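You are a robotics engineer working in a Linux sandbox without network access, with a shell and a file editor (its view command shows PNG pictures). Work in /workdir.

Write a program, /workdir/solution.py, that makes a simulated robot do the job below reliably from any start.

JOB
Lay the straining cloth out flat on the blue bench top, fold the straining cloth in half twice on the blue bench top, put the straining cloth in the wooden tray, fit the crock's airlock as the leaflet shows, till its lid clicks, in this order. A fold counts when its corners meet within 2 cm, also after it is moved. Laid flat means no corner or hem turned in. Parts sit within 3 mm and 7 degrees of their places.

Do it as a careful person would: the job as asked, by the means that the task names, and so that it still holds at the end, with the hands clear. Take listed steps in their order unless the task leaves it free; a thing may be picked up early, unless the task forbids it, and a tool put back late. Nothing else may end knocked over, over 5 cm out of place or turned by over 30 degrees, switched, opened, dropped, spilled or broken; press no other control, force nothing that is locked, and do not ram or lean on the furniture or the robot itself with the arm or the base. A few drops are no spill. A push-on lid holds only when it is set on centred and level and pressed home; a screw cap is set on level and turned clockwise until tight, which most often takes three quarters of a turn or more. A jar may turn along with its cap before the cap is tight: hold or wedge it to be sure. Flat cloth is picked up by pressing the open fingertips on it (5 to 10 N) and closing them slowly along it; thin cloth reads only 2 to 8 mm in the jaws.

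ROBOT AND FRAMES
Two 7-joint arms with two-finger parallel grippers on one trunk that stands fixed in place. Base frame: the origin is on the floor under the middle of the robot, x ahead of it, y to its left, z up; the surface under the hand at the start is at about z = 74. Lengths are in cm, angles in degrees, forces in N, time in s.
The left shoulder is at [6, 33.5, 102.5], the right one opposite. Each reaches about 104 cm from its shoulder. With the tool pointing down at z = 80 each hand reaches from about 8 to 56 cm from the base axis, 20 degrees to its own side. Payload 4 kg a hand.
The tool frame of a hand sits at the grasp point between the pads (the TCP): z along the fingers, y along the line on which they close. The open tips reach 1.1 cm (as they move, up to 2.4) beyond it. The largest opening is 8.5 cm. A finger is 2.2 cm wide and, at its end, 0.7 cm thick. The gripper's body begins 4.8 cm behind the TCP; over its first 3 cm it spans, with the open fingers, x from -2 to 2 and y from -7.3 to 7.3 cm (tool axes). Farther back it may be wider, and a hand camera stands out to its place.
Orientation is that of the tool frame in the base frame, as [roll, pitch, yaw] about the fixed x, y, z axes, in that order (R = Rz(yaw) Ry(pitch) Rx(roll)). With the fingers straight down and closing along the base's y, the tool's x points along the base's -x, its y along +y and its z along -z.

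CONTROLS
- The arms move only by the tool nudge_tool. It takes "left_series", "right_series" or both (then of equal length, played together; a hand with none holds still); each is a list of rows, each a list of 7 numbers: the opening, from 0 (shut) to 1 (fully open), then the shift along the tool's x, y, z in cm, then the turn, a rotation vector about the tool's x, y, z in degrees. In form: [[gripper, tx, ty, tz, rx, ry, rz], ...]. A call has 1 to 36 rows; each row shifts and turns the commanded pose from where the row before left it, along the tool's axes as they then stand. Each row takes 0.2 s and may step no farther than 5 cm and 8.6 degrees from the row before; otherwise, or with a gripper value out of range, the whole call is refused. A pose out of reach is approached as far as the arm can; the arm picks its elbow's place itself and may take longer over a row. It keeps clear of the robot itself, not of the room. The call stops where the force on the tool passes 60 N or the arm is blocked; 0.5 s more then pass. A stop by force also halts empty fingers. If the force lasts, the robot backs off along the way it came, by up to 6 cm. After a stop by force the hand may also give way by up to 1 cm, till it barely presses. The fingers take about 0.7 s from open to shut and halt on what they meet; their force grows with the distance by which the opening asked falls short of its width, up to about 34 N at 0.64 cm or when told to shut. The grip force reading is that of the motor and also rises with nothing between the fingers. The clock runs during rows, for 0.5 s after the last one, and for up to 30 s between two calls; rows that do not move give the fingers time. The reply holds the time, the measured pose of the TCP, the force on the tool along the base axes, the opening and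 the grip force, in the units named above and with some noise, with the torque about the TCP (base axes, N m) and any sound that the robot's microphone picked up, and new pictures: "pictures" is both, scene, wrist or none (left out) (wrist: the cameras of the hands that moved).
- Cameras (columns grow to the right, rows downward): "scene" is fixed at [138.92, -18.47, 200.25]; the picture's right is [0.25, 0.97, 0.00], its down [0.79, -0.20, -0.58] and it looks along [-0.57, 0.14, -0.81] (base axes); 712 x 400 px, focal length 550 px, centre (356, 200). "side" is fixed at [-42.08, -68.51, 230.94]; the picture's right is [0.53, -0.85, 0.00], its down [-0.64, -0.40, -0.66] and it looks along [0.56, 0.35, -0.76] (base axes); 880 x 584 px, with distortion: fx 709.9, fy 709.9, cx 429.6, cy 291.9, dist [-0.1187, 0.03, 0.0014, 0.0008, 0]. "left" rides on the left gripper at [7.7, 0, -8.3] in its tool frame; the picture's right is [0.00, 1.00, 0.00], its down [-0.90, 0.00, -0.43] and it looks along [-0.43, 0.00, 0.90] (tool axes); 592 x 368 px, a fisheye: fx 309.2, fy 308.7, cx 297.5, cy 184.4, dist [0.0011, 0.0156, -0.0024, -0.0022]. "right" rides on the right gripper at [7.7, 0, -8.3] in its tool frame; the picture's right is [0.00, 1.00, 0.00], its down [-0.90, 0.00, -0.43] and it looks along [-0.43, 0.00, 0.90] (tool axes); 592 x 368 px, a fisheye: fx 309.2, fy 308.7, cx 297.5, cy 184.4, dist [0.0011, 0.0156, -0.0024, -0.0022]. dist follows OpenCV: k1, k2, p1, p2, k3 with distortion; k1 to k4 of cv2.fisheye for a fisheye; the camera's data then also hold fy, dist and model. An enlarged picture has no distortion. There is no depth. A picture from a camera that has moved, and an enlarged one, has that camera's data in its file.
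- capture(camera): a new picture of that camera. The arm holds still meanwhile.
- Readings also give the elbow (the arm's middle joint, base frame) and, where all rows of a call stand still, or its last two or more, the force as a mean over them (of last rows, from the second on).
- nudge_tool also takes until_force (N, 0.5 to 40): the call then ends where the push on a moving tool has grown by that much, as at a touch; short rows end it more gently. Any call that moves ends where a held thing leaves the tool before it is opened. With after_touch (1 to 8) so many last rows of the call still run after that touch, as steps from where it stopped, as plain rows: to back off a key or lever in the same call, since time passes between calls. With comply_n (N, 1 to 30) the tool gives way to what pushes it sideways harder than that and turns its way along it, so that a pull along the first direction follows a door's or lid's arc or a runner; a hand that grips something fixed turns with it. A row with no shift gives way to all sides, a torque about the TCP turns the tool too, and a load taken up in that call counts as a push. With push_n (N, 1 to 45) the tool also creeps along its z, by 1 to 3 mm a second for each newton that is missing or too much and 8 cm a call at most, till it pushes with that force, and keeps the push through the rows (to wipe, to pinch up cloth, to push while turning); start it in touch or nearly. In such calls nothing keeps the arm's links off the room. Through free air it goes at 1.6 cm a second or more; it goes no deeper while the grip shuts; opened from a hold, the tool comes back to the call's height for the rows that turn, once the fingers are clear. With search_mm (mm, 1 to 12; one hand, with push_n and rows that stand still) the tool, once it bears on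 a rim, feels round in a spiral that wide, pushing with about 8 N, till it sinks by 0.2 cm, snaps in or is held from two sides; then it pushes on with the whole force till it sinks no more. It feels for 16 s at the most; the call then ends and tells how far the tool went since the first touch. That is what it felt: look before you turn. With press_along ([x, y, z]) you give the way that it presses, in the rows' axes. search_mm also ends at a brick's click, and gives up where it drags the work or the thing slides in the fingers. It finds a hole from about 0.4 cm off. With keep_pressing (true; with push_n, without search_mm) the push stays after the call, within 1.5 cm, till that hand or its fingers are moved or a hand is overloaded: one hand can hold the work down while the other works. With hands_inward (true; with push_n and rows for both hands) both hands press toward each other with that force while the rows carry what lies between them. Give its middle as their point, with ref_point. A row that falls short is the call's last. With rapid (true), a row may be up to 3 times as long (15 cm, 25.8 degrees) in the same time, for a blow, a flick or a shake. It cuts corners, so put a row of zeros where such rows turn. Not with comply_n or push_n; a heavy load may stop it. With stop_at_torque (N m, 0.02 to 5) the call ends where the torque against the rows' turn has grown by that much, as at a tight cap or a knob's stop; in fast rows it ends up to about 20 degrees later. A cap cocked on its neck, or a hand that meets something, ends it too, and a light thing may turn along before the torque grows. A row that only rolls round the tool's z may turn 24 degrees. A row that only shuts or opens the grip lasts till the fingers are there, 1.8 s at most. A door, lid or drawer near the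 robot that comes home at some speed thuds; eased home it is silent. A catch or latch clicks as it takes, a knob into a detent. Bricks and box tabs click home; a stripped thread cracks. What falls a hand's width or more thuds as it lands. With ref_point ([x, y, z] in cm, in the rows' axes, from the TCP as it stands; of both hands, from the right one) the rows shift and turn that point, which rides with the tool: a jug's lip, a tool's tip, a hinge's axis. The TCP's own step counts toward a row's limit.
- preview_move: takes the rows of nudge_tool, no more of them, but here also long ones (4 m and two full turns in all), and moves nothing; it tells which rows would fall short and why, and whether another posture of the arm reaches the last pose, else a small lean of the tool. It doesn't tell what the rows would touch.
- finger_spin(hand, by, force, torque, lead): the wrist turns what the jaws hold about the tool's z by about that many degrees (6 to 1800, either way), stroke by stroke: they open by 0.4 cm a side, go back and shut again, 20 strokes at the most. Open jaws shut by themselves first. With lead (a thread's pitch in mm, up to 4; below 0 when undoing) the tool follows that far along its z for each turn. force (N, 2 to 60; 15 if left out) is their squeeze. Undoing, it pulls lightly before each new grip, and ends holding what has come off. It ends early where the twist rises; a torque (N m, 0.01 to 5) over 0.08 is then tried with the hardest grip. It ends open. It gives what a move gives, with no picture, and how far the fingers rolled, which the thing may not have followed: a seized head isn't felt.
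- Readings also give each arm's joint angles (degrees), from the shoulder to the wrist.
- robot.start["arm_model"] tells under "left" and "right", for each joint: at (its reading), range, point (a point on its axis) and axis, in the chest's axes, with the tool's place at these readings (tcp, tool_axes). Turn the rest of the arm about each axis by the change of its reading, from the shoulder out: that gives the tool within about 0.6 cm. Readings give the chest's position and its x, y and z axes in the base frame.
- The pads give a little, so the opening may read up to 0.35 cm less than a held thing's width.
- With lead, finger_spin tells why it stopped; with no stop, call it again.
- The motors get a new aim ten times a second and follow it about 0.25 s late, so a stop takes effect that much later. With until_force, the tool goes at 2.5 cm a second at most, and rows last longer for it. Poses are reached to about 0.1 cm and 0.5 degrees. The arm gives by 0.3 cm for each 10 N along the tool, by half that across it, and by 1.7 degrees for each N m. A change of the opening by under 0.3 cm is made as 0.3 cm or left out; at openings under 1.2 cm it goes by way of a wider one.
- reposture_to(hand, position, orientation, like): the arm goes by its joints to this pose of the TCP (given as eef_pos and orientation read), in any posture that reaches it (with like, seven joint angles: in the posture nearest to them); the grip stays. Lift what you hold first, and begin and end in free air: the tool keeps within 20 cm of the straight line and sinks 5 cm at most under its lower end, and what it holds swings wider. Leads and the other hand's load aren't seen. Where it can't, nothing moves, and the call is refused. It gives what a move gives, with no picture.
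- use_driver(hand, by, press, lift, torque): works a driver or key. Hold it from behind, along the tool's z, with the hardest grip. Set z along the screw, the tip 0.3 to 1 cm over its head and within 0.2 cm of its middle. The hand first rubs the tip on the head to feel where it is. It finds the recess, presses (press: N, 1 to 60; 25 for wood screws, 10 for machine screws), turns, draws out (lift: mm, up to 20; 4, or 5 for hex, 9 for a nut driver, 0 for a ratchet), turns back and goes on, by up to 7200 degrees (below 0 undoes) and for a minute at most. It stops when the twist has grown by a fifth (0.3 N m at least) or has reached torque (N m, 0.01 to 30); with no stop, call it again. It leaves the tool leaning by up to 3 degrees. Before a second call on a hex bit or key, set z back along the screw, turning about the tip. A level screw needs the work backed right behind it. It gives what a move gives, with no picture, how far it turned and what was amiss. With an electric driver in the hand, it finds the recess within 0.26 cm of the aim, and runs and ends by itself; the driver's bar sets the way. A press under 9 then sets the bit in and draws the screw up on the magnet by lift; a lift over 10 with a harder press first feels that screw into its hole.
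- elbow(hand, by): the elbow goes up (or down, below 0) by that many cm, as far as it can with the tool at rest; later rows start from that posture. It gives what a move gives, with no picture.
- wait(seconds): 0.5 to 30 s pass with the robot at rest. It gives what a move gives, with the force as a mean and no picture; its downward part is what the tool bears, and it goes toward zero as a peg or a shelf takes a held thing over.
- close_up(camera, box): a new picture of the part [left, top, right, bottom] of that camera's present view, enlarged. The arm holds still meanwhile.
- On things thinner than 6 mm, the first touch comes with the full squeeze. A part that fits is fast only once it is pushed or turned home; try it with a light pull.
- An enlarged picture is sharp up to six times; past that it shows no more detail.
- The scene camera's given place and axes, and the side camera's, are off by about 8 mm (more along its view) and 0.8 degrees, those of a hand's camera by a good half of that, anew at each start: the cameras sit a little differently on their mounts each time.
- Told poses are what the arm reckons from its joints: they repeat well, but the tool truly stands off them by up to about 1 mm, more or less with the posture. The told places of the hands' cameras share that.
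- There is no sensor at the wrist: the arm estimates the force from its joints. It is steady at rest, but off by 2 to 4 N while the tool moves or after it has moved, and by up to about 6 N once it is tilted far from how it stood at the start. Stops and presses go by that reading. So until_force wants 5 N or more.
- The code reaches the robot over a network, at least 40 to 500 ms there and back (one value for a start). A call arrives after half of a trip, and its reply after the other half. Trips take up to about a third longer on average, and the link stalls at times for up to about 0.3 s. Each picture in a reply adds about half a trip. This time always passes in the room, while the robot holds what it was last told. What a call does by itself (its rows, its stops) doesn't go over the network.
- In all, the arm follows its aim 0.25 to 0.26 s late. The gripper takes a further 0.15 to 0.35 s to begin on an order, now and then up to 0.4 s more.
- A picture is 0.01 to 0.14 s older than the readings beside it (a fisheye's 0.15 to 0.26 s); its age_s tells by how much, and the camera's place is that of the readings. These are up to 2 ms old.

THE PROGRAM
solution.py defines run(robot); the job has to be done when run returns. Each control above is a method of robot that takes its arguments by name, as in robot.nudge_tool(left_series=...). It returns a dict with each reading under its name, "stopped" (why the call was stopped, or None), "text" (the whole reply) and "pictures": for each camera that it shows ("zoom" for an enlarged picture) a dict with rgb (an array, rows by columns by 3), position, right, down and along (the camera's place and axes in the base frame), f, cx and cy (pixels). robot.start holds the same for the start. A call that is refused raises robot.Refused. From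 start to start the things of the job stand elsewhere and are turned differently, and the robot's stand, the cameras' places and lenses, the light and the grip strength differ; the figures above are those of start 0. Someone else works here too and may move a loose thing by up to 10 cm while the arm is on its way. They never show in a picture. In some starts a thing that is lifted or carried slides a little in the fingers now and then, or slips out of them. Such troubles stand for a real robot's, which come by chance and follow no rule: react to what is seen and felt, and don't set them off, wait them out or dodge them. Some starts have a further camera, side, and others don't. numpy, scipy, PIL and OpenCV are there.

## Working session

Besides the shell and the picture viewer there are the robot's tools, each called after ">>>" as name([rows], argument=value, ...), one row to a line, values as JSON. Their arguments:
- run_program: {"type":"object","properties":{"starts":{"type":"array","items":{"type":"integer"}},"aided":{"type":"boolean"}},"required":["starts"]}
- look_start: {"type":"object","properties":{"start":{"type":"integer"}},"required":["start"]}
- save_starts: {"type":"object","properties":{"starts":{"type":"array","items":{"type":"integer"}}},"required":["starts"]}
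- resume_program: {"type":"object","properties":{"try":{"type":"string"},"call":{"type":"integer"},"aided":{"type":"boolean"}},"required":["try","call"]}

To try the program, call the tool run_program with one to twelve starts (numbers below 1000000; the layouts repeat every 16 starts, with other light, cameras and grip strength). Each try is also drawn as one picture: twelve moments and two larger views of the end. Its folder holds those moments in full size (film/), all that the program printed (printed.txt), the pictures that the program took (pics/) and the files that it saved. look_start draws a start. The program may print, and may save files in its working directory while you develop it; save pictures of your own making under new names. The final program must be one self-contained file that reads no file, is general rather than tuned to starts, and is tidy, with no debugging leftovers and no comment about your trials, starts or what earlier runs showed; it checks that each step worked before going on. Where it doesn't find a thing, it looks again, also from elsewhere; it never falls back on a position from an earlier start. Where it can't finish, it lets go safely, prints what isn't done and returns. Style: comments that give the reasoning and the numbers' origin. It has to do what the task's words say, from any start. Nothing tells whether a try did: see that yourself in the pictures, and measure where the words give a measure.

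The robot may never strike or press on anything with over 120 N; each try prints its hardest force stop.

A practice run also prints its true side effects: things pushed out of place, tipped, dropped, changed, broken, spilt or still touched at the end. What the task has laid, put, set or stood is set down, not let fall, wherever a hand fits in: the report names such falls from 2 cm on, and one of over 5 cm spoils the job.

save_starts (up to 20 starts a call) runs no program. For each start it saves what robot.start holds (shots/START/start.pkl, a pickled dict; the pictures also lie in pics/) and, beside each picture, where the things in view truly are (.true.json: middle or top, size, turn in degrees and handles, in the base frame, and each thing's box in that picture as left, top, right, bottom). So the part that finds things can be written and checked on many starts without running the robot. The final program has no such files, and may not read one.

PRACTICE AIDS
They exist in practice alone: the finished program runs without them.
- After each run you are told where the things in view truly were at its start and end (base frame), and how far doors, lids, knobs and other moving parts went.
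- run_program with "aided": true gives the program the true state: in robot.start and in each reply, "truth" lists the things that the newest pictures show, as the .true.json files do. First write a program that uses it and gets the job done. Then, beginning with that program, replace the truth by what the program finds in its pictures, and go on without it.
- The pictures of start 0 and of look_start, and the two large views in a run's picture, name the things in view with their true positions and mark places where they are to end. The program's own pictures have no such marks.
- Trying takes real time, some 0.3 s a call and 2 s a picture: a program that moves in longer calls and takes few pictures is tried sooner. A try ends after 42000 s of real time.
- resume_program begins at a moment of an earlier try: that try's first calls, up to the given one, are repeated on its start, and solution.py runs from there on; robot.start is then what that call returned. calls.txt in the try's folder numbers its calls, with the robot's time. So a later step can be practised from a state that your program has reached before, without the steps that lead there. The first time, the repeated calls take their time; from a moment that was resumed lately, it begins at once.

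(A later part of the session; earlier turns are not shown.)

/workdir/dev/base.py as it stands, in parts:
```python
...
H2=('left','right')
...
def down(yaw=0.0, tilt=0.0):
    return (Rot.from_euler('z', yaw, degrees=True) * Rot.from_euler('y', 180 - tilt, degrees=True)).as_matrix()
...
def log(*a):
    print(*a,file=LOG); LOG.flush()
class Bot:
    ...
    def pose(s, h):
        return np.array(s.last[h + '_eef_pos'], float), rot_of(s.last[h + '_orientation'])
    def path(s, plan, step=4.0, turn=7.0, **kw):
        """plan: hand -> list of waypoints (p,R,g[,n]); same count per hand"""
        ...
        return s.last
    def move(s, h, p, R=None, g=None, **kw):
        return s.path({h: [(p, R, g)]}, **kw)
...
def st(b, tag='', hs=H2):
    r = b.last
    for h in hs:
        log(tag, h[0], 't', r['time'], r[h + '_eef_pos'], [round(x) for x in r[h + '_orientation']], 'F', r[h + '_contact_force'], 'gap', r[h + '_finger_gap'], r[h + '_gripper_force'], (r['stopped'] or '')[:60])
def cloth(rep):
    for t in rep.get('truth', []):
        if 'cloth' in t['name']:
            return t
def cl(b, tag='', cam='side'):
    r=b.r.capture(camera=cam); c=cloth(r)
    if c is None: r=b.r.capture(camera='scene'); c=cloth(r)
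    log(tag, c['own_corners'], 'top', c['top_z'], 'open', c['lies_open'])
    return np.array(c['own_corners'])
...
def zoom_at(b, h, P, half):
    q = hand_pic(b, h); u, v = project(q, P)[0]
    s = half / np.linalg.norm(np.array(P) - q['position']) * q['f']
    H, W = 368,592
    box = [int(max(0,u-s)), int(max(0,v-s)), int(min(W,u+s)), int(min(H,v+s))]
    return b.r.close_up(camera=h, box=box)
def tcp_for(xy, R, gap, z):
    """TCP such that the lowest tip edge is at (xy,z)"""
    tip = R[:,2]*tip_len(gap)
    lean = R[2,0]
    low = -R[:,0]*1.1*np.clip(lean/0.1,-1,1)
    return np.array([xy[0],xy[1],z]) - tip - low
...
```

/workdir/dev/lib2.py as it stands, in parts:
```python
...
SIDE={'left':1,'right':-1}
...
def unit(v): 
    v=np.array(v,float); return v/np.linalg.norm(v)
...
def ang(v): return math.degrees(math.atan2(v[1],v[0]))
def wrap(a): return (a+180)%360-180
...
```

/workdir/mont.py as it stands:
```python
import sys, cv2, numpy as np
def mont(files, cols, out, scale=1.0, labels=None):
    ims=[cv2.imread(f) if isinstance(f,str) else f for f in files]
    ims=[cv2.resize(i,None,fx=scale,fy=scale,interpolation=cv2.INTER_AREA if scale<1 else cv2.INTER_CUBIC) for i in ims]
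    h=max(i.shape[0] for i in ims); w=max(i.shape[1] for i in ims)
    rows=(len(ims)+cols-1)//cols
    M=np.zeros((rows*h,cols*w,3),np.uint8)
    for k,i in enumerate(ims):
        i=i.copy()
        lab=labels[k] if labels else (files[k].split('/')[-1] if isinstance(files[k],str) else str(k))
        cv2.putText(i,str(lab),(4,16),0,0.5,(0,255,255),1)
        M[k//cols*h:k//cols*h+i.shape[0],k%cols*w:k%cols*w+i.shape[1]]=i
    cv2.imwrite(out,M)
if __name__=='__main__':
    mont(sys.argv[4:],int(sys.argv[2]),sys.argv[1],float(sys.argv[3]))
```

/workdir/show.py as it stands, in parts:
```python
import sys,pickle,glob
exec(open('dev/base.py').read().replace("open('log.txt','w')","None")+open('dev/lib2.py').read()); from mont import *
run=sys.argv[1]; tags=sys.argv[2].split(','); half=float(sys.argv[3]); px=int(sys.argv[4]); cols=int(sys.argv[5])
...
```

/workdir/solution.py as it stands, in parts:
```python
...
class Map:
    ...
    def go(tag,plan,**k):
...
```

View /workdir/start0/pics/000_side.png

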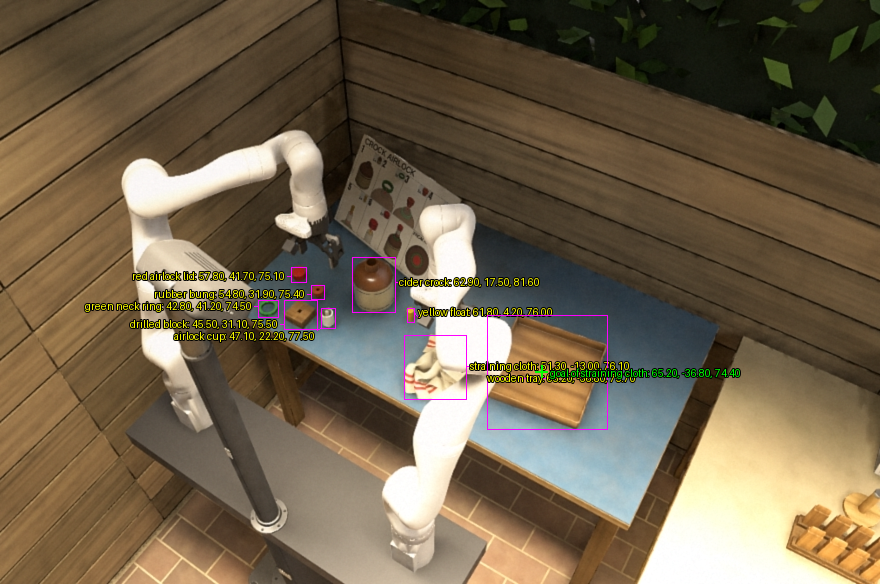

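```bash
cd /workdir; cat dev/e5.py; cat dev/e4.py; ls runs/002_start0/pics; cat shots/0/pics/000_scene.true.json | head -c 3500
```

```text
REC=[]
def rec(tag,r):
    REC.append((tag,r)); pickle.dump(REC,open('rec.pkl','wb')); return r
def look_cloth(b,c,tag,half=25,z=110):
    b.path({'left':[([48,c[1]+34,108],down(20,0),None)],'right':[([min(c[0]+3,64),c[1],z],down(-10,0),1)]})
    b.path({'right':[(None,None,None,2)]})
    r=rec(tag,zoom_at(b,'right',[c[0],c[1],74],half)); t=cloth(r)
    log('LOOK',tag,'t',b.last['time'],t['own_corners'],'top',t['top_z'],'open',t['lies_open'])
    return r['pictures']['zoom'],np.array(t['own_corners']),t
def lay(b,edge,yc,w,xend,stretch):
    b.path({h:[(b.cmd[h][0]+[0,0,6],None,None)] for h in H2})
    gaps=[b.last[h+'_finger_gap'] for h in H2]; log('gaps',gaps)
    if min(gaps)<0.08:
        b.path({h:[(b.cmd[h][0]-[0,0,4],None,None),(None,None,0.5,2),(b.cmd[h][0]+[0,0,12],None,None)] for h in H2}); return False
    x0=np.mean([tipxy(b,h)[0] for h in H2]); w0=min(w,np.linalg.norm(tipxy(b,'left')-tipxy(b,'right')))
    Y={h:8*SIDE[h]*0 for h in H2}
    P=lambda h,x,w,z,t:(tcp_mid([x,yc+SIDE[h]*w/2],down(Y[h],t),z),down(Y[h],t),None)
    if stretch:
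        w0=max(w0,17)
        b.path({h:[P(h,x0-6,w0,104,15),P(h,edge-5,w0,112,10)] for h in H2})
        b.path({h:[P(h,edge-5,w,112,10)] for h in H2},step=0.5,until_force=6); st(b,'spread')
        w=abs(tipxy(b,'left')[1]-tipxy(b,'right')[1])-1.0
        b.path({h:[P(h,edge-5,w,84,10)] for h in H2},step=3)
    else:
        b.path({h:[P(h,x0+8,w,92,25),P(h,x0+6,w,110,15),P(h,edge-5,w,113,10),P(h,edge-5,w,84,10)] for h in H2},step=3.5)
    t=max(reach_tilt(h,[xend,yc+SIDE[h]*w/2],74,0,15) for h in H2); log('tilt',t,'w',w)
    b.path({h:[P(h,edge+3,w,77.5,15),P(h,xend-6,w,76,t),P(h,xend,w,74.3,t)] for h in H2},step=2.5); st(b,'drawn')
    release(b,{h:np.array([0,SIDE[h]]) for h in H2},3.4)
    return True
def release(b,out,gap):
    plan={}
    for h,o in out.items():
        p=b.cmd[h][0]; o=np.r_[o,0]
        plan[h]=[(None,None,gap/17),(p+o*gap/4,None,None),(None,None,gap/8.5),(p+o*gap/2,None,None),(p+o*gap/2+[0,0,2],None,None,2),(p+o*gap/2+[0,0,14],None,None)]
    b.path(plan)
def corner_spots(C,pairs,V,tilt,lim=69):
    gap,so,ho=V; spots={}; anchor={}
    for h,(i,j,k) in pairs.items():
        a=unit(C[j,:2]-C[i,:2]); d=unit(C[k,:2]-C[i,:2]); xy=C[i,:2]+so*a+ho*d
        yaw=ang(a*-SIDE[h])-90; t=reach_tilt(h,xy,74,yaw,tilt,lim); R=down(yaw,t)
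        spots[h]=(xy+dirv(yaw)*(-0.6 if (dirv(yaw)@d>0) else -0.2)*(t>5),R); anchor[h]=a
    return spots,anchor
def near_far(C):
    hems=[(0,1,3,2),(3,2,0,1)]
    i,j,k,l=min(hems,key=lambda q:C[q[0],0]+C[q[1],0])
    if C[i,1]<C[j,1]: i,j,k,l=j,i,l,k
    return i,j,k,l
def run(robot):
    b = Bot(robot)
    T = truth(robot.start)
    c = np.array(T['straining cloth']['centre']); k = np.array(T['cider crock']['centre']); tr=T['wooden tray_top']
    idx=int(np.argmin(np.linalg.norm(np.array(CROCKS)-k[:2],axis=1)))
    V=[(3.0,2.3,1.0),(2.2,1.9,0.8),(3.8,2.7,1.0)][idx%3]; F=(idx//3)%3; log('variant',V,F)
    def views(tag,L,R):
        b.path({'left':[(L[0],down(*L[1]),1),(None,None,None,1)],'right':[(R[0],down(*R[1]),1),(None,None,None,1)]})
        for h in H2: T.update(truth(rec(tag+h,robot.capture(camera=h))))
    views('A',([52,26,112],(15,0)),([52,-26,112],(-15,0)))
    yb=T['blue bench top_top']['top'][1]; edge=T['blue bench top_top']['top'][0]-34
    views('B',([edge+12,yb+38,103],(95,0)),([edge+14,yb-16,103],(-95,0)))
    views('C',([edge+8,yb+30,99],(25,25)),([edge+12,yb-14,97],(-25,25)))
    obst=[(t['centre'][0],t['centre'][1],t['size'][0]/2+(2 if t['tilt']>45 else 0),t['foot_top_z'][1]) for n,t in T.items() if 'foot_top_z' in t and 'tray' not in n and 'leaf' not in n]
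    yl=min(y-r-(6.5 if top>80 else 3.5) for x,y,r,top in obst); yc=min(yl-CW/2,-3)
    a=wrap(tr['yaw']*4)/4; tc=np.array(tr['top'][:2]); ext=13.5*(abs(math.sin(math.radians(a)))+abs(math.cos(math.radians(a))))
    log('yc',yc,'tray left',tc[1]+ext,'need',yc-CW/2-3)
    if tc[1]+ext>yc-CW/2-3:
        t2=np.array([max(tc[0],edge+16),max(yb-62+14,min(tc[1],yc-CW/2-4-13.5))])
        G=lambda tc,a,z:(np.r_[tc-dirv(a)*13.1,z],down(a-90,0))
        b.path({'left':[([48,yb+30,108],down(20,0),1)]*2,'right':[(*G(tc,a,92),0.5),(*G(tc,a,77.6),0.5)]})
        b.path({'right':[(None,None,0),(None,None,0,1),(*G(t2,0,77.7),0,10),(None,None,0.4),(*G(t2,0,92),0.4)]},step=2.5); st(b,'tray',['right'])
    for n in range(3):
        pic,C,t=look_cloth(b,c,'heap',20 if n==0 else 27,106); c=np.array(t['centre'])
        M=Map(pic,c,28,75); m,red=cloth_mask(M,c,edge); spots={}
        for h,tip in zip(H2,hem_ends(M,m,red)):
            cost,cc,yaw,tilt=pinch_site(h,M,m,tip,3.8,obst); spots[h]=(cc,down(yaw,tilt)); log(h,cost,cc,yaw,tilt)
        b.path({h:[(tcp_for(xy,R,3.4,92),R,0.45)] for h,(xy,R) in spots.items()})
        pinch2(b,spots,3.8)
        if lay(b,edge,yc,33,edge+39,True): break
    c=[edge+21,yc]
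    pic,C,t=look_cloth(b,c,'pass1')
    i,j,k,l=near_far(C)
    spots,anchor=corner_spots(C,{'left':(i,j,k),'right':(j,i,l)},V,30)
    b.path({h:[(tcp_for(xy,R,3.4,92),R,0.45)] for h,(xy,R) in spots.items()})
    pinch2(b,spots,V[0],anchor=anchor); w=np.linalg.norm(tipxy(b,'left')-tipxy(b,'right'))
    lay(b,edge,yc,w,edge+39.5,False)
    pic,C,t=look_cloth(b,c,'pass2')
    i,j,k,l=near_far(C); gap,so,ho=V
    if F<2:
        if F==1: i,j,k,l=k,l,i,j
        spots,anchor=corner_spots(C,{'left':(i,j,k),'right':(j,i,l)},V,[40,10][F])
        tgt,_=corner_spots(C,{'left':(k,l,i),'right':(l,k,j)},V,[10,40][F])
        b.path({h:[(tcp_for(xy,R,3.4,92),R,0.45)] for h,(xy,R) in spots.items()})
        pinch2(b,spots,gap,anchor=anchor); w=np.linalg.norm(tipxy(b,'left')-tipxy(b,'right'))
        mid=(C[k,:2]+C[l,:2])/2+ho*unit(C[i,:2]-C[k,:2]); lat=unit(C[k,:2]-C[l,:2]); plan={}
        for h in H2:
            p0=tipxy(b,h); p1=mid+lat*SIDE[h]*w/2; R0=spots[h][1]; R1=tgt[h][1]; rv=Rot.from_matrix(R0.T@R1).as_rotvec(); plan[h]=[]
            for s,z in ((0.03,2),(0.2,9),(0.5,13),(0.8,8),(0.96,2.5),(1,0.5)):
                R=R0@Rot.from_rotvec(rv*s).as_matrix(); plan[h].append((tcp_mid(p0+(p1-p0)*s,R,74+z),R,None))
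        b.path(plan,step=2); st(b,'folded'); cl(b,'held')
        release(b,{h:lat*SIDE[h] for h in H2},gap)
    else:
        lat=unit(C[i,:2]-C[j,:2]); spots={}
        for h,(p,q) in (('left',(i,k)),('right',(j,l))):
            xy=(C[p,:2]+C[q,:2])/2-lat*SIDE[h]*1.2; spots[h]=(xy,down(ang(lat*SIDE[h]),0))
        b.path({h:[(tcp_for(xy,R,3.4,92),R,0.45)] for h,(xy,R) in spots.items()})
        pinch2(b,spots,gap); w=np.linalg.norm(tipxy(b,'left')-tipxy(b,'right')); x0=tipxy(b,'left')[0]
        P=lambda h,x,z:(tcp_mid([x,yc+SIDE[h]*w/2],down(90*SIDE[h],0),z),down(90*SIDE[h],0),None)
        b.path({h:[P(h,x0,96),P(h,edge-5,96),P(h,edge-5,82),P(h,edge+3,77.5),P(h,edge+22,76)] for h in H2},step=2.5); st(b,'folded'); cl(b,'held')
        release(b,{h:np.array([1,0]) for h in H2},gap)
    pic,C,t=look_cloth(b,t['centre'],'fold1')
    log('FOLD1',np.round(C[0]-C[3],1),np.round(C[1]-C[2],1))
def run(robot):
    b = Bot(robot)
    T = truth(robot.start)
    c = np.array(T['straining cloth']['centre']); C=np.array(T['straining cloth']['own_corners'])
    k = np.array(T['cider crock']['centre']); tr=T['wooden tray_top']
    a=np.radians(tr['yaw']); ytr=tr['top'][1]+13.5*(abs(np.sin(a))+abs(np.cos(a)))
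    edge=T['blue bench top_top']['top'][0]-34
    yc=max(ytr+17.5,(ytr+k[1]-6)/2-3)
    spots={}
    for h,i in (('left',3),('right',2)):
        d=C[i,:2]-c[:2]; d/=np.linalg.norm(d)
        xy=C[i,:2]-2.3*d
        spots[h]=(xy,down(0,15))
    b.path({h:[(tcp_for(xy,R,3.4,95),R,0.4)] for h,(xy,R) in spots.items()})
    pinch(b,spots)
    b.path({h:[(b.cmd[h][0]+[0,0,5],None,None)] for h in H2},pictures='wrist'); st(b,'up'); cl(b)
    w=abs(b.cmd['left'][0][1]-b.cmd['right'][0][1])
    S={'left':1,'right':-1}
    b.path({h:[([c[0],c[1]+S[h]*max(w,22)/2,118],down(0,15),0)] for h in H2},pictures='wrist'); st(b,'high'); cl(b)
    b.path({h:[([c[0],c[1]+S[h]*17,118],down(0,15),0)] for h in H2},step=0.4,until_force=6,pictures='wrist'); st(b,'spread'); cl(b)
    w=abs(b.cmd['left'][0][1]-b.cmd['right'][0][1])-0.5
    b.path({h:[([edge-6,yc+S[h]*w/2,118],down(0,15),0),([edge-6,yc+S[h]*w/2,84],down(0,15),0,12),(None,None,None,3)] for h in H2}); st(b,'front'); cl(b)
    b.path({h:[([edge+5,yc+S[h]*w/2,80],down(0,15),0),([edge+38,yc+S[h]*w/2,77.2],down(0,25),0)] for h in H2},step=2); st(b,'drawn'); cl(b)
    b.path({h:[(None,None,0.35),(None,None,0.35,2),(b.cmd[h][0]+[0,0,8],None,None)] for h in H2}); st(b,'rel')
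    b.path({'left':[([edge+15,yc+35,108],down(0,0),1)],'right':[([edge+20,yc,112],down(0,-8),1)]})
    cl(b,'end')
    zoom_at(b,'right',[edge+20,yc,74],26)
000_left.json
000_left.png
000_right.json
000_right.png
000_scene.json
000_scene.png
000_side.json
000_side.png
001_zoom.json
001_zoom.png
003_left.json
003_left.png
004_zoom.json
004_zoom.png
006_left.json
006_left.png
008_zoom.json
008_zoom.png
013_left.json
013_left.png
014_zoom.json
014_zoom.png
019_left.json
019_left.png
020_zoom.json
020_zoom.png
025_left.json
025_left.png
026_zoom.json
026_zoom.png
031_left.json
031_left.png
032_zoom.json
032_zoom.png
037_left.json
037_left.png
038_zoom.json
038_zoom.png
043_left.json
043_left.png
044_zoom.json
044_zoom.png
{"time_s": 0.0, "things": [{"name": "straining cloth", "centre": [51.3, -13.0, 76.1], "corners": [[40.0, -9.0, 74.8], [50.7, -24.7, 74.1], [55.4, -24.0, 75.1], [59.3, -3.7, 74.1]], "top_z": 80.2, "own_corners": [[45.2, -5.8, 74.1], [41.4, -16.4, 74.7], [50.7, -24.7, 74.1], [53.1, -5.4, 75.2]], "lies_open": 0.23, "box": [250, 181, 328, 246]}, {"name": "blue bench top", "top": [72.0, -9.9, 74.0], "size": [124.0, 68.0], "yaw": -90.0}, {"name": "wooden tray", "top": [65.2, -36.8, 74.4], "size": [24.4, 25.4], "yaw": -82.0}, {"name": "cider crock", "centre": [62.9, 17.5, 81.6], "size": [11.5, 11.5, 15.2], "yaw": -142.0, "tilt": 0, "foot_top_z": [74.0, 89.2], "box": [385, 191, 431, 247]}, {"name": "green neck ring", "centre": [42.8, 41.2, 74.5], "size": [5.5, 5.5, 1.1], "yaw": -165.0, "tilt": 0, "foot_top_z": [74.0, 75.1], "box": [451, 151, 470, 168]}, {"name": "rubber bung", "centre": [54.8, 31.9, 75.4], "size": [3.5, 3.5, 2.8], "yaw": 72.0, "tilt": 0, "foot_top_z": [74.0, 76.8], "box": [439, 186, 452, 200]}, {"name": "airlock cup", "centre": [47.1, 22.2, 77.5],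 "size": [3.4, 3.4, 7.0], "yaw": 139.0, "tilt": 0, "foot_top_z": [74.0, 81.0], "box": [399, 165, 412, 184]}, {"name": "yellow float", "centre": [61.8, 4.2, 76.0], "size": [1.8, 1.8, 4.0], "yaw": -25.0, "tilt": 0, "foot_top_z": [74.0, 78.0], "box": [355, 226, 362, 240]}, {"name": "red airlock lid", "centre": [57.8, 41.7, 75.1], "size": [4.1, 4.1, 2.2], "yaw": 44.0, "tilt": 0, "foot_top_z": [74.0, 76.2], "box": [473, 188, 489, 200]}, {"name": "drilled block", "centre": [45.5, 31.1, 75.5], "size": [6.4, 6.4, 3.0], "yaw": -90.0, "tilt": 0, "foot_top_z": [74.0, 77.0], "box": [418, 157, 447, 183]}, {"name": "wooden tray", "centre": [65.2, -36.8, 75.7], "size": [26.0, 27.0, 3.5], "yaw": -82.0, "tilt": 0, "foot_top_z": [74.0, 77.5], "box": [161, 233, 271, 344]}]}
```

```bash
cd /workdir; ls runs/005_start10 runs/005_start10/pics; cat runs/005_start10/calls.txt | cut -c1-160; cat runs/005_start10/log.txt | cut -c1-220; python3 mont.py v/a.png 3 0.9 $(ls runs/005_start10/pics/*_left.png | tail -3) $(ls runs/005_start10/pics/*zoom.png | tail -1) $(ls runs/005_start2/pics/*zoom.png | tail -1) $(ls runs/005_start12/pics/*zoom.png | tail -1)
```

```text
runs/005_start10:
calls.txt
film
film.png
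log.txt
pics
printed.txt
solution.py

runs/005_start10/pics:
000_left.json
000_left.png
000_right.json
000_right.png
000_scene.json
000_scene.png
000_side.json
000_side.png
007_left.json
007_left.png
007_right.json
007_right.png
008_side.json
008_side.png
009_left.json
009_left.png
009_right.json
009_right.png
010_side.json
010_side.png
012_left.json
012_left.png
012_right.json
012_right.png
013_side.json
013_side.png
016_side.json
016_side.png
019_side.json
019_side.png
023_side.json
023_side.png
024_zoom.json
024_zoom.png
1 4.8 s nudge_tool
2 7.1 s nudge_tool
3 8.9 s nudge_tool
4 12.3 s nudge_tool
5 13.4 s nudge_tool
6 13.7 s capture
7 17.1 s nudge_tool
8 17.4 s capture
9 19.8 s nudge_tool
10 20.0 s capture
11 26.2 s nudge_tool
12 26.4 s capture
13 32.5 s nudge_tool
14 32.6 s capture
15 35.0 s nudge_tool
16 39.0 s nudge_tool
17 39.2 s capture
18 39.4 s close_up
push l t 8.9 [67.59, 8.12, 76.67] [-180, 15, -180] F [-0.7, -0.7, 6.7] gap 3.4 0.8 
push r t 8.9 [58.26, -6.84, 76.62] [180, 15, 180] F [-2.4, -1.6, 6.8] gap 3.44 0.9 
shut l t 12.3 [67.59, 7.98, 76.75] [-180, 15, -180] F [0.1, -2.3, 6.9] gap 0.18 31.1 
shut r t 12.3 [58.3, -6.74, 76.7] [180, 15, 180] F [0.5, -0.1, 6.3] gap 0.18 33.6 
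up l t 13.4 [67.58, 8.1, 81.37] [-180, 15, -180] F [-1.2, -2.3, -1.0] gap 0.18 31.5 
up r t 13.4 [58.16, -6.84, 81.15] [-180, 15, 180] F [-0.7, 0.2, -1.0] gap 0.18 32.5 
 [[51.5, 8.8, 74.1], [46.3, 0.5, 74.7], [58.2, -7.6, 77.0], [68.7, 8.2, 79.5]] top 80.8 open 0.27
high l t 17.1 [57.12, 13.26, 117.77] [-180, 15, -180] F [-2.2, -0.5, -0.3] gap 0.18 30.9 
high r t 17.1 [57.02, -9.05, 117.72] [-180, 15, 180] F [-1.4, -1.2, -1.1] gap 0.18 32.6 
 [[57.6, 14.5, 78.0], [55.7, -9.5, 80.4], [57.0, -9.9, 113.7], [58.3, 13.3, 115.9]] top 116.6 open 0.11
spread l t 19.8 [57.07, 15.53, 117.7] [-180, 15, -180] F [0.0, -4.1, 0.6] gap 0.18 31.5 stopped in row 8 (left hand): the force on the tool changed 
spread r t 19.8 [56.91, -11.33, 117.76] [180, 15, -180] F [0.8, 0.9, -1.1] gap 0.22 32.5 stopped in row 8 (left hand): the force on the tool changed 
 [[56.7, 14.2, 77.8], [57.1, -14.5, 80.5], [56.9, -12.2, 113.7], [58.2, 15.5, 115.9]] top 116.6 open 0.09
front l t 26.2 [32.02, 9.81, 84.1] [-180, 15, -180] F [0.5, -2.1, 2.0] gap 0.18 31.4 
front r t 26.2 [32.13, -16.64, 83.9] [180, 15, -180] F [0.2, 0.7, -0.5] gap 0.18 33.1 
 [[31.6, 9.0, 44.2], [31.3, -18.9, 46.6], [32.2, -17.6, 79.9], [33.2, 9.9, 82.3]] top 83.0 open 0.09
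drawn l t 32.5 [76.02, 9.8, 77.29] [-180, 25, 180] F [-1.3, -2.7, -0.4] gap 0.18 31.2 
drawn r t 32.5 [76.15, -16.63, 77.07] [-180, 25, -180] F [-0.9, 0.3, -1.8] gap 0.18 33.0 
 [[40.3, 5.9, 74.1], [47.4, -27.2, 74.1], [76.6, -18.3, 74.4], [77.5, 9.8, 75.7]] top 76.4 open 0.89
rel l t 35.0 [75.99, 9.96, 85.31] [-180, 25, 180] F [0.0, -0.3, -1.5] gap 3.0 0.1 
rel r t 35.0 [76.15, -16.64, 85.07] [-180, 25, -180] F [0.4, 0.3, -1.7] gap 3.0 0.1 
end [[40.2, 5.9, 74.1], [47.4, -27.2, 74.1], [80.2, -20.3, 74.1], [78.8, 12.4, 74.5]] top 77.1 open 0.94
```

View /workdir/v/a.png

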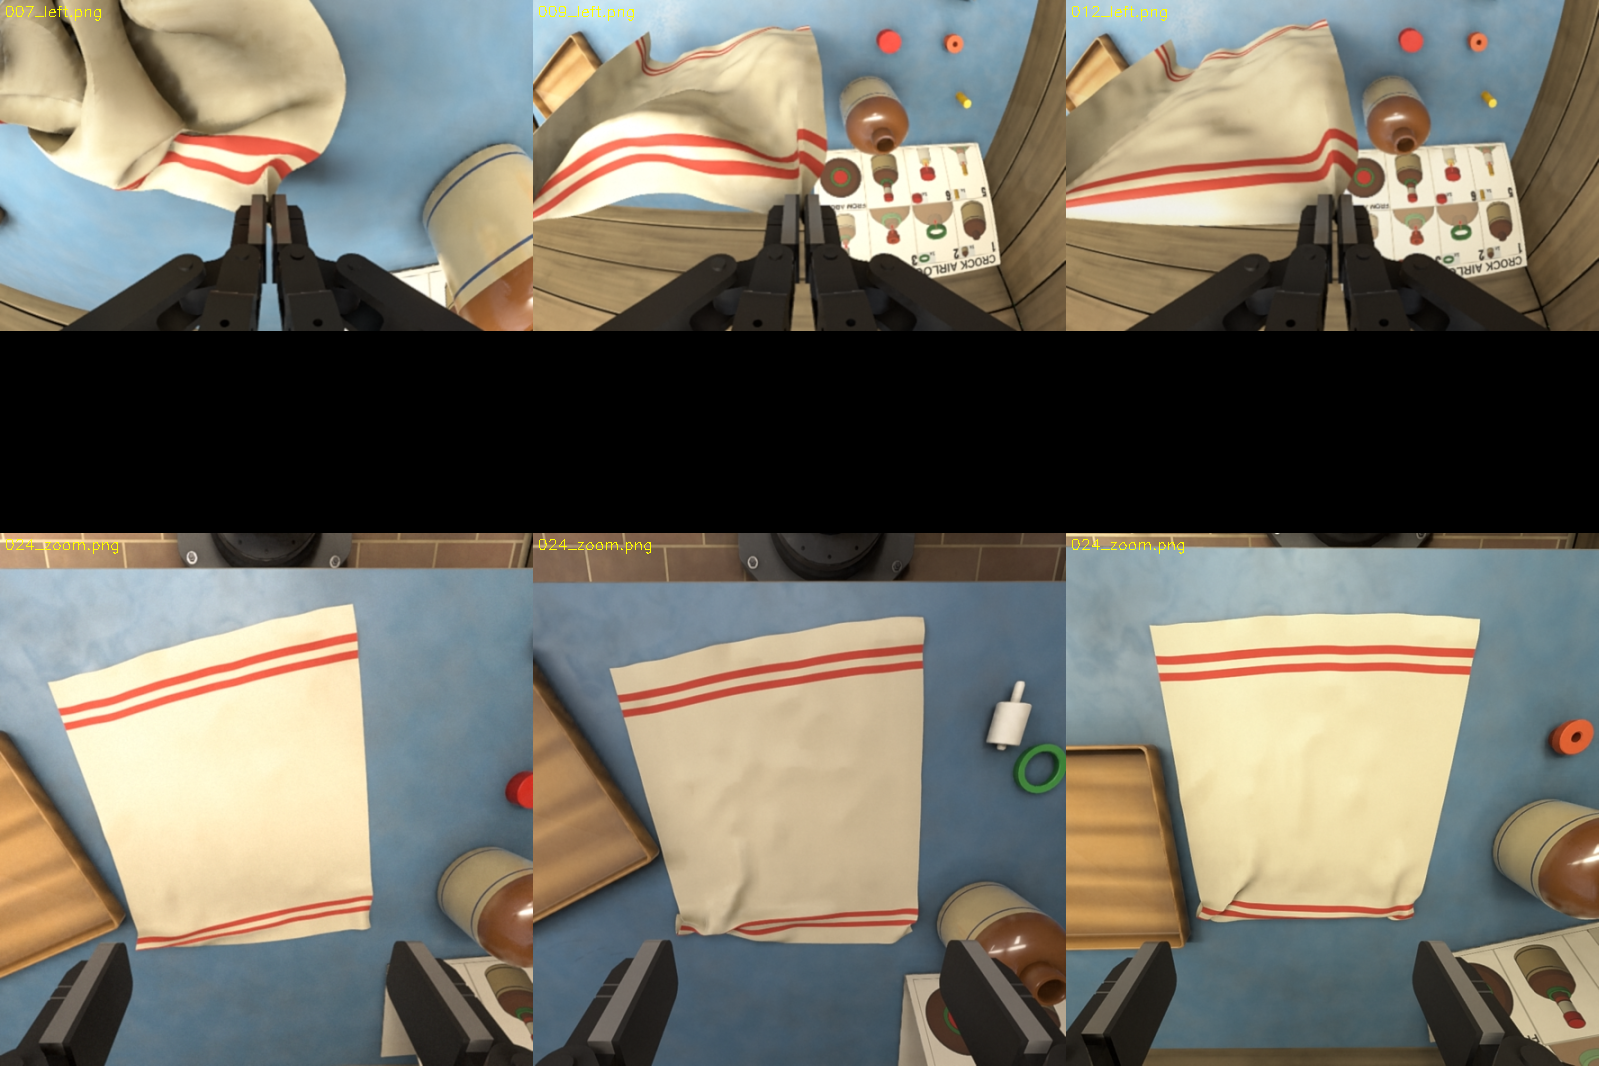

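```bash
cd /workdir; python3 - <<'E'
s=open('dev/base.py').read()
s=s.replace('''    def move(s, h, p, R=None, g=None, **kw):''','''    def go(s, plan, tol=0.3, **kw):
        """free-air move, checked and corrected"""
        want={}
        for h,w in plan.items():
            p,R=s.cmd[h]
            for q in w:
                p=p if q[0] is None else np.array(q[0],float); R=R if q[1] is None else q[1]
            want[h]=(p,R)
        s.path(plan,**kw)
        for k in range(3):
            off={}
            for h,(p,R) in want.items():
                pm,Rm=s.pose(h); e=np.linalg.norm(pm-p); a=np.degrees(Rot.from_matrix(Rm.T@R).magnitude())
                if e>tol or a>1.2: off[h]=(e,a); s.cmd[h]=(pm,Rm)
            if not off: return True
            log('OFF',k,{h:np.round(v,2).tolist() for h,v in off.items()},s.last['stopped'],'reach' in s.last['text'])
            if k==2 or s.last['stopped']: return False
            s.path({h:[(*want[h],None)] for h in off})
    def move(s, h, p, R=None, g=None, **kw):''')
open('dev/base.py','w').write(s)
E
cat > dev/e7.py <<'E'
def run(robot):
    b=Bot(robot)
    def corners():
        return cl(b,'  C')
    C=corners(); far=abs(C[0,0]-40.2)+abs(C[0,1]-5.9)<1
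    which=0 if far else (1 if C[0,0]-C[1,0]<-2 else 2)
    log('which',which)
    # gap, e (inner face of outer finger from edge), l (lateral centre from other edge), dir, tilt, steps, push
    V=[[(3.4,1.0,1.2,0,28,4,7),(2.4,1.0,1.2,0,28,3,7),(4.5,1.0,1.2,0,28,4,7),(3.4,1.0,1.2,0,28,1,7),(3.4,1.0,1.2,0,28,4,10),(3.4,0.5,0.6,0,28,4,7),(3.4,1.0,1.2,0,28,4,5)],
       [(3.4,1.0,1.2,0,0,4,7),(2.4,1.0,1.2,0,0,3,7),(1.7,1.0,1.2,0,0,2,7),(3.4,1.0,1.2,0,0,1,7),(3.4,0.5,0.6,0,0,4,7),(2.4,0.5,0.6,0,0,2,10),(4.5,1.0,1.2,0,0,4,7)],
       [(3.4,1.0,1.2,90,0,4,7),(2.4,1.0,1.2,90,0,3,7),(3.4,1.5,0,45,0,4,7),(2.4,1.5,0,45,0,3,7),(3.4,0.5,0.6,90,0,4,7),(2.4,0.9,0,45,0,2,7),(3.4,1.0,1.2,0,15,4,7)]][which]
    pairs={'left':(3,2,0),'right':(2,3,1)} if far else {'left':(0,1,3),'right':(1,0,2)}
    for n,(gap,e,l,dr,tilt,nst,push) in enumerate(V):
        log('TRIAL',n,V[n]); spots={}; g=gap/8.5
        for h,(i,j,k) in pairs.items():
            a=unit(C[j,:2]-C[i,:2]); d=unit(C[k,:2]-C[i,:2]); d=unit(d-a*(a@d))
            u,v={0:(a,d),90:(d,a),45:(unit(a+d),a)}[dr]
            xy=C[i,:2]+u*(e+gap/2)+v*l
            yaw=wrap(2*(ang(u)-90))/2
            if dr==90: yaw=ang(u)+90*SIDE[h]
            spots[h]=(xy,down(yaw,tilt))
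        b.go({h:[(tcp_for(xy,R,gap,80),R,g),(tcp_for(xy,R,gap,74.5),R,g)] for h,(xy,R) in spots.items()})
        pa=[float(x) for x in unit(np.mean([R.T@[0,0,-1] for _,R in spots.values()],0))]
        b.path({h:[(None,None,g,5)] for h in H2},push_n=push,press_along=pa); st(b,' push')
        b.path({h:[(None,None,g*(1-(k+1)/nst)) for k in range(nst)]+[(None,None,0,2)] for h in H2},push_n=push,press_along=pa); st(b,' shut')
        for h in H2: b.cmd[h]=(b.cmd[h][0],spots[h][1])
        P={h:b.pose(h)[0] for h in H2}
        b.path({h:[(b.cmd[h][0]+[0,0,6],None,None)] for h in H2},step=2); st(b,' up')
        for h in H2:
            p,R=b.pose(h); r=zoom_at(b,h,p+R[:,2]*3,4)
        log('  held',cloth(r) and cloth(r)['own_corners'])
        b.path({h:[(P[h]+[0,0,0.3],None,None),(None,None,g+0.05),(None,None,None,2),(P[h]+[0,0,6],None,None)] for h in H2},step=2)
        C=corners()
E
cat dev/base.py dev/lib2.py dev/e7.py > solution.py; python3 -c "import ast;ast.parse(open('solution.py').read())"
```

```text
(no output)
```

>>> resume_program(try="005_start10", call=17, aided=true)

```text
start 10: the program ran to its end; ended at 160 s after 69 calls; force stops 0; side effects: none; picture: runs/008_start10/film.png
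truly, at the start (base frame, cm): straining cloth middle [57.2, 2.2, 76.0], its own corners [[51.5, 8.8, 74.1], [46.3, 0.5, 74.7], [57.9, -9.2, 74.1], [69.0, 9.3, 74.1]], 25% lying open; blue bench top top [72.0, 0.1, 74.0], turned -90.0 degrees; wooden tray top [69.7, -39.5, 74.4], turned -66.0 degrees; cider crock middle [72.6, 26.8, 81.6], turned -67.0 degrees; green neck ring middle [42.8, 49.8, 74.5], turned -159.0 degrees; rubber bung middle [57.8, 42.0, 75.4], turned -81.0 degrees; airlock cup middle [43.1, 27.0, 77.5], turned -169.0 degrees; yellow float middle [69.7, 47.9, 76.0], turned 98.0 degrees; red airlock lid middle [59.3, 29.2, 75.1], turned -7.0 degrees; wooden tray middle [69.7, -39.5, 75.7], turned -66.0 degrees; drilled block middle [45.5, 41.1, 75.5], turned -90.0 degrees
truly, at the end (base frame, cm): straining cloth middle [67.7, -8.9, 74.3], its own corners [[45.8, 5.3, 74.1], [52.1, -28.3, 74.1], [87.9, -21.7, 74.3], [85.0, 8.6, 74.1]], 90% lying open; blue bench top top [72.0, 0.1, 74.0], turned -90.0 degrees; wooden tray top [69.7, -39.5, 74.4], turned -66.0 degrees; cider crock middle [72.6, 26.8, 81.6], turned -67.0 degrees; green neck ring middle [42.8, 49.8, 74.5], turned -159.0 degrees; rubber bung middle [57.8, 42.0, 75.4], turned -81.0 degrees; airlock cup middle [43.1, 27.0, 77.5], turned -169.0 degrees; yellow float middle [69.7, 47.9, 76.0], turned 98.0 degrees; red airlock lid middle [59.3, 29.2, 75.1], turned -7.0 degrees; wooden tray middle [69.7, -39.5, 75.7], turned -66.0 degrees; airlock leaflet middle [93.1, 37.6, 87.3], turned -85.0 degrees
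```

>>> resume_program(try="005_start2", call=17, aided=true)

```text
start 2: the program ran to its end; ended at 137 s after 58 calls; force stops 0; side effects: none; picture: runs/009_start2/film.png
truly, at the start (base frame, cm): straining cloth middle [54.4, -10.2, 76.0], its own corners [[45.7, -6.3, 74.1], [44.2, -15.3, 77.3], [58.0, -20.3, 74.1], [63.6, 2.7, 74.1]], 29% lying open; blue bench top top [72.0, -4.9, 74.0], turned -90.0 degrees; wooden tray top [60.4, -44.0, 74.4], turned -63.0 degrees; cider crock middle [74.3, 15.8, 81.6], turned 157.0 degrees; green neck ring middle [55.9, 20.1, 74.5], turned 99.0 degrees; rubber bung middle [60.6, 29.5, 75.4], turned -63.0 degrees; airlock cup middle [50.2, 14.8, 75.7], turned 83.0 degrees; yellow float middle [64.0, 35.2, 76.0], turned 131.0 degrees; red airlock lid middle [62.7, 42.4, 75.1], turned -14.0 degrees; drilled block middle [45.5, 36.1, 75.5], turned -90.0 degrees
truly, at the end (base frame, cm): straining cloth middle [55.4, -14.7, 74.2], its own corners [[35.2, -4.4, 70.1], [42.6, -36.0, 74.1], [74.8, -26.1, 74.1], [68.5, 6.3, 74.1]], 92% lying open; blue bench top top [72.0, -4.9, 74.0], turned -90.0 degrees; wooden tray top [60.4, -44.0, 74.4], turned -63.0 degrees; cider crock middle [76.4, 16.6, 81.6], turned 172.0 degrees; green neck ring middle [55.9, 20.1, 74.5], turned 99.0 degrees; rubber bung middle [60.6, 29.5, 75.4], turned -63.0 degrees; airlock cup middle [50.2, 14.8, 75.7], turned 83.0 degrees; yellow float middle [64.0, 35.2, 76.0], turned 131.0 degrees; red airlock lid middle [62.7, 42.4, 75.1], turned -14.0 degrees; wooden tray middle [60.4, -44.0, 75.7], turned -63.0 degrees; drilled block middle [45.5, 36.1, 75.5], turned -90.0 degrees
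```

>>> resume_program(try="005_start12", call=17, aided=true)

```text
start 12: the program ran to its end; ended at 153 s after 59 calls; force stops 0; side effects: none; picture: runs/010_start12/film.png
truly, at the start (base frame, cm): straining cloth middle [65.4, -8.4, 76.0], its own corners [[58.0, -1.4, 74.1], [53.0, -10.4, 75.5], [65.7, -21.6, 74.1], [77.4, -1.4, 74.1]], 29% lying open; blue bench top top [77.0, -9.9, 74.0], turned -90.0 degrees; wooden tray top [73.8, -43.1, 74.4], turned -89.0 degrees; cider crock middle [72.3, 18.3, 81.6], turned -85.0 degrees; green neck ring middle [58.4, 27.7, 74.5], turned -6.0 degrees; rubber bung middle [59.2, 17.2, 75.4], turned 114.0 degrees; airlock cup middle [71.9, 37.9, 77.5], turned 16.0 degrees; yellow float middle [47.8, 37.1, 76.0], turned 102.0 degrees; red airlock lid middle [60.5, 44.2, 75.1], turned 139.0 degrees; drilled block middle [50.5, 31.1, 75.5], turned -90.0 degrees
truly, at the end (base frame, cm): straining cloth middle [60.8, -13.2, 74.2], its own corners [[41.6, 3.4, 74.5], [41.7, -29.2, 74.3], [80.3, -29.8, 74.8], [79.7, 1.3, 74.1]], 94% lying open; blue bench top top [77.0, -9.9, 74.0], turned -90.0 degrees; wooden tray top [73.8, -43.1, 74.4], turned -89.0 degrees; cider crock middle [72.3, 18.3, 81.6], turned -85.0 degrees; green neck ring middle [58.4, 27.7, 74.5], turned -6.0 degrees; rubber bung middle [59.2, 17.2, 75.4], turned 114.0 degrees; airlock cup middle [71.9, 37.9, 77.5], turned 16.0 degrees; yellow float middle [47.8, 37.1, 76.0], turned 102.0 degrees; red airlock lid middle [60.5, 44.2, 75.1], turned 139.0 degrees; drilled block middle [50.5, 31.1, 75.5], turned -90.0 degrees; wooden tray middle [73.8, -43.1, 75.7], turned -89.0 degrees
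```

```bash
cd /workdir; ls runs | tail -4
```

```text
007_start9
008_start10
009_start2
010_start12
```

```bash
cd /workdir; cat > sum7.py <<'E'
import sys,re
for d in sys.argv[1:]:
    print('==',d); line=''
    for l in open('runs/%s/log.txt'%d):
        if l.startswith('TRIAL'): print(line); line=l.strip()
        elif l.startswith((' shut',' up')):
            m=re.search(r'gap (\S+) (\S+)',l); line+=' |%s%s %s/%s'%(l[1],l.split()[1],m[1],m[2])
        elif l.startswith('  C'): line+='\n     '+l.strip()
        elif l.startswith('OFF'): line+=' '+l.strip()
    print(line)
E
python3 sum7.py 008_start10 009_start2 010_start12
```

```text
== 008_start10

     C [[40.2, 5.9, 74.1], [47.4, -27.2, 74.1], [80.2, -20.3, 74.1], [78.8, 12.4, 74.5]] top 77.1 open 0.94
TRIAL 0 (3.4, 1.0, 1.2, 0, 28, 4, 7) |sl 0.18/33.2 |sr 0.78/6.4 |ul 0.18/32.6 |ur 0.18/31.0
     C [[42.6, 6.7, 74.1], [48.4, -26.7, 74.1], [86.0, -19.9, 74.1], [79.0, 12.6, 74.1]] top 75.7 open 0.95
TRIAL 1 (2.4, 1.0, 1.2, 0, 28, 3, 7) OFF 0 {'left': [5.26, 3.51], 'right': [4.73, 0.36]} None True OFF 1 {'left': [4.94, 3.51], 'right': [2.42, 0.32]} None True OFF 2 {'left': [4.66, 3.51], 'right': [1.09, 0.25]} None True |sl 0.0/26.8 |sr 0.0/21.2 |ul 0.0/26.2 |ur 0.0/21.5
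     C [[42.6, 6.7, 74.1], [48.4, -26.7, 74.1], [86.6, -20.2, 74.3], [80.1, 12.7, 74.1]] top 75.4 open 0.97
TRIAL 2 (4.5, 1.0, 1.2, 0, 28, 4, 7) OFF 0 {'left': [6.1, 3.08], 'right': [3.2, 0.96]} None True OFF 1 {'left': [5.89, 3.08], 'right': [1.63, 0.48]} None True OFF 2 {'left': [5.52, 3.08], 'right': [0.8, 0.2]} None True |sl 0.0/25.9 |sr 0.37/21.3 |ul 0.0/26.6 |ur 0.22/32.0
     C [[43.7, 6.7, 74.1], [48.9, -27.0, 74.1], [87.4, -20.7, 74.1], [82.8, 11.1, 74.1]] top 75.6 open 0.96
TRIAL 3 (3.4, 1.0, 1.2, 0, 28, 1, 7) OFF 0 {'left': [6.73, 1.01], 'right': [4.82, 0.21]} None True OFF 1 {'left': [6.41, 1.11], 'right': [2.34, 0.15]} None True OFF 2 {'left': [6.18, 1.11], 'right': [1.23, 0.14]} None True |sl 0.0/26.0 |sr 0.18/33.0 |ul 0.0/26.8 |ur 0.18/33.1
     C [[44.8, 6.0, 74.1], [50.6, -27.7, 74.1], [87.9, -20.2, 74.1], [84.0, 9.5, 74.1]] top 76.7 open 0.92
TRIAL 4 (3.4, 1.0, 1.2, 0, 28, 4, 10) OFF 0 {'left': [8.55, 0.88], 'right': [5.13, 0.32]} None True OFF 1 {'left': [8.2, 0.88], 'right': [3.41, 0.32]} None True OFF 2 {'left': [7.96, 0.84], 'right': [2.43, 0.33]} None True |sl 0.0/27.1 |sr 0.22/24.6 |ul 0.0/26.4 |ur 0.22/24.2
     C [[44.8, 5.9, 74.1], [51.0, -27.9, 74.1], [88.1, -21.1, 74.1], [84.0, 9.7, 74.1]] top 76.7 open 0.92
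TRIAL 5 (3.4, 0.5, 0.6, 0, 28, 4, 7) OFF 0 {'left': [8.96, 1.24], 'right': [4.77, 0.27]} None True OFF 1 {'left': [8.76, 1.56], 'right': [3.23, 0.27]} None True OFF 2 {'left': [8.57, 1.58], 'right': [2.21, 0.18]} None True |sl 0.0/26.1 |sr 0.18/17.3 |ul 0.0/27.1 |ur 0.18/17.9
     C [[45.8, 5.3, 74.1], [52.1, -28.3, 74.1], [88.3, -21.2, 74.4], [85.0, 8.6, 74.1]] top 76.7 open 0.9
TRIAL 6 (3.4, 1.0, 1.2, 0, 28, 4, 5) OFF 0 {'left': [9.47, 0.84], 'right': [4.9, 0.94]} None True OFF 1 {'left': [9.22, 0.76], 'right': [3.34, 0.49]} None True OFF 2 {'left': [8.93, 0.92], 'right': [2.14, 0.39]} None True |sl 0.0/26.8 |sr 0.0/23.8 |ul 0.0/26.4 |ur 0.0/23.8
     C [[45.8, 5.3, 74.1], [52.1, -28.3, 74.1], [87.9, -21.7, 74.3], [85.0, 8.6, 74.1]] top 76.8 open 0.9
== 009_start2

     C [[40.4, 4.4, 74.1], [45.2, -29.6, 74.1], [75.2, -25.2, 74.5], [78.2, 7.6, 74.1]] top 76.9 open 0.92
TRIAL 0 (3.4, 1.0, 1.2, 0, 0, 4, 7) |sl 0.0/29.9 |sr 0.17/38.9 |ul 0.0/30.3 |ur 0.17/38.3
     C [[39.7, 3.1, 74.1], [44.5, -30.1, 74.3], [75.3, -25.2, 74.6], [77.7, 7.7, 74.1]] top 77.0 open 0.93
TRIAL 1 (2.4, 1.0, 1.2, 0, 0, 3, 7) |sl 0.0/27.1 |sr 0.0/30.9 |ul 0.0/27.5 |ur 0.0/31.1
     C [[39.7, 3.1, 74.1], [44.6, -30.5, 74.1], [75.3, -25.2, 74.6], [77.6, 7.8, 74.1]] top 77.0 open 0.93
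TRIAL 2 (1.7, 1.0, 1.2, 0, 0, 2, 7) |sl 0.0/22.0 |sr 0.0/5.2 |ul 0.0/21.9 |ur 0.0/5.5
     C [[39.6, 3.4, 74.1], [44.6, -30.6, 74.1], [75.3, -25.2, 74.6], [77.6, 7.8, 74.1]] top 77.0 open 0.93
TRIAL 3 (3.4, 1.0, 1.2, 0, 0, 1, 7) |sl 0.0/33.1 |sr 0.23/42.9 |ul 0.0/33.3 |ur 0.21/42.6
     C [[37.2, -0.1, 74.1], [44.0, -32.5, 74.1], [75.9, -25.7, 74.1], [74.7, 7.3, 74.1]] top 76.6 open 0.94
TRIAL 4 (3.4, 0.5, 0.6, 0, 0, 4, 7) |sl 0.0/15.6 |sr 0.27/11.3 |ul 0.0/14.7 |ur 0.27/11.5
     C [[35.7, -3.1, 74.0], [43.3, -34.2, 74.1], [76.7, -26.6, 74.1], [72.8, 6.3, 74.1]] top 76.0 open 0.92
TRIAL 5 (2.4, 0.5, 0.6, 0, 0, 2, 10) |sl 0.17/2.0 |sr 0.13/43.0 |ul 0.0/34.9 |ur 0.13/42.5
     C [[35.0, -4.1, 72.9], [43.8, -36.4, 74.1], [76.2, -26.9, 74.1], [71.8, 5.7, 74.1]] top 76.1 open 0.92
TRIAL 6 (4.5, 1.0, 1.2, 0, 0, 4, 7) OFF 0 {'left': [0.36, 0.23]} None False |sl 0.36/13.6 |sr 0.44/11.5 |ul 0.32/12.8 |ur 0.4/9.3
     C [[35.2, -4.4, 70.1], [42.6, -36.0, 74.1], [74.8, -26.1, 74.1], [68.5, 6.3, 74.1]] top 75.9 open 0.92
== 010_start12

     C [[47.9, 5.2, 74.1], [48.5, -29.3, 74.1], [81.3, -27.8, 74.1], [82.3, 2.6, 74.1]] top 76.3 open 0.89
TRIAL 0 (3.4, 1.0, 1.2, 90, 0, 4, 7) |sl 0.19/24.7 |sr 0.0/18.9 |ul 0.19/23.6 |ur 0.0/18.7
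     C [[49.4, 6.5, 74.1], [47.2, -27.0, 74.1], [81.9, -27.9, 74.1], [81.2, 4.0, 74.1]] top 76.4 open 0.85
TRIAL 1 (2.4, 1.0, 1.2, 90, 0, 3, 7) |sl 0.0/13.8 |sr 0.0/15.6 |ul 0.0/13.5 |ur 0.0/15.9
     C [[48.6, 6.0, 74.1], [46.9, -27.6, 74.1], [82.1, -27.7, 74.1], [81.2, 4.2, 74.1]] top 76.0 open 0.88
TRIAL 2 (3.4, 1.5, 0, 45, 0, 4, 7) |sl 0.12/20.8 |sr 0.24/31.6 |ul 0.12/20.3 |ur 0.24/32.1
     C [[51.1, 5.3, 74.2], [46.2, -27.6, 74.1], [82.2, -27.7, 74.1], [81.3, 4.1, 74.1]] top 76.0 open 0.85
TRIAL 3 (2.4, 1.5, 0, 45, 0, 3, 7) |sl 0.24/39.5 |sr 0.19/41.1 |ul 0.24/39.4 |ur 0.19/41.1
     C [[50.3, 5.6, 74.6], [44.4, -27.1, 74.1], [82.1, -28.1, 74.1], [81.5, 2.7, 74.1]] top 76.4 open 0.87
TRIAL 4 (3.4, 0.5, 0.6, 90, 0, 4, 7) |sl 0.29/10.7 |sr 0.17/32.1 |ul 0.29/10.2 |ur 0.17/31.8
     C [[49.4, 6.0, 74.1], [42.8, -27.1, 74.2], [81.2, -29.5, 74.8], [81.4, 2.0, 74.1]] top 75.8 open 0.87
TRIAL 5 (2.4, 0.9, 0, 45, 0, 2, 7) OFF 0 {'left': [0.3, 0.2]} None False OFF 1 {'right': [0.34, 0.22]} None False |sl 0.0/33.0 |sr 0.19/41.2 |ul 0.0/32.8 |ur 0.19/40.8
     C [[44.4, 5.2, 74.1], [42.3, -27.8, 74.1], [80.4, -29.8, 74.9], [80.9, 1.2, 74.1]] top 75.7 open 0.93
TRIAL 6 (3.4, 1.0, 1.2, 0, 15, 4, 7) |sl 0.0/33.4 |sr 0.29/16.5 |ul 0.0/33.0 |ur 0.24/16.8
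     C [[41.6, 3.4, 74.5], [41.7, -29.2, 74.3], [80.3, -29.8, 74.8], [79.7, 1.3, 74.1]] top 75.7 open 0.94
```

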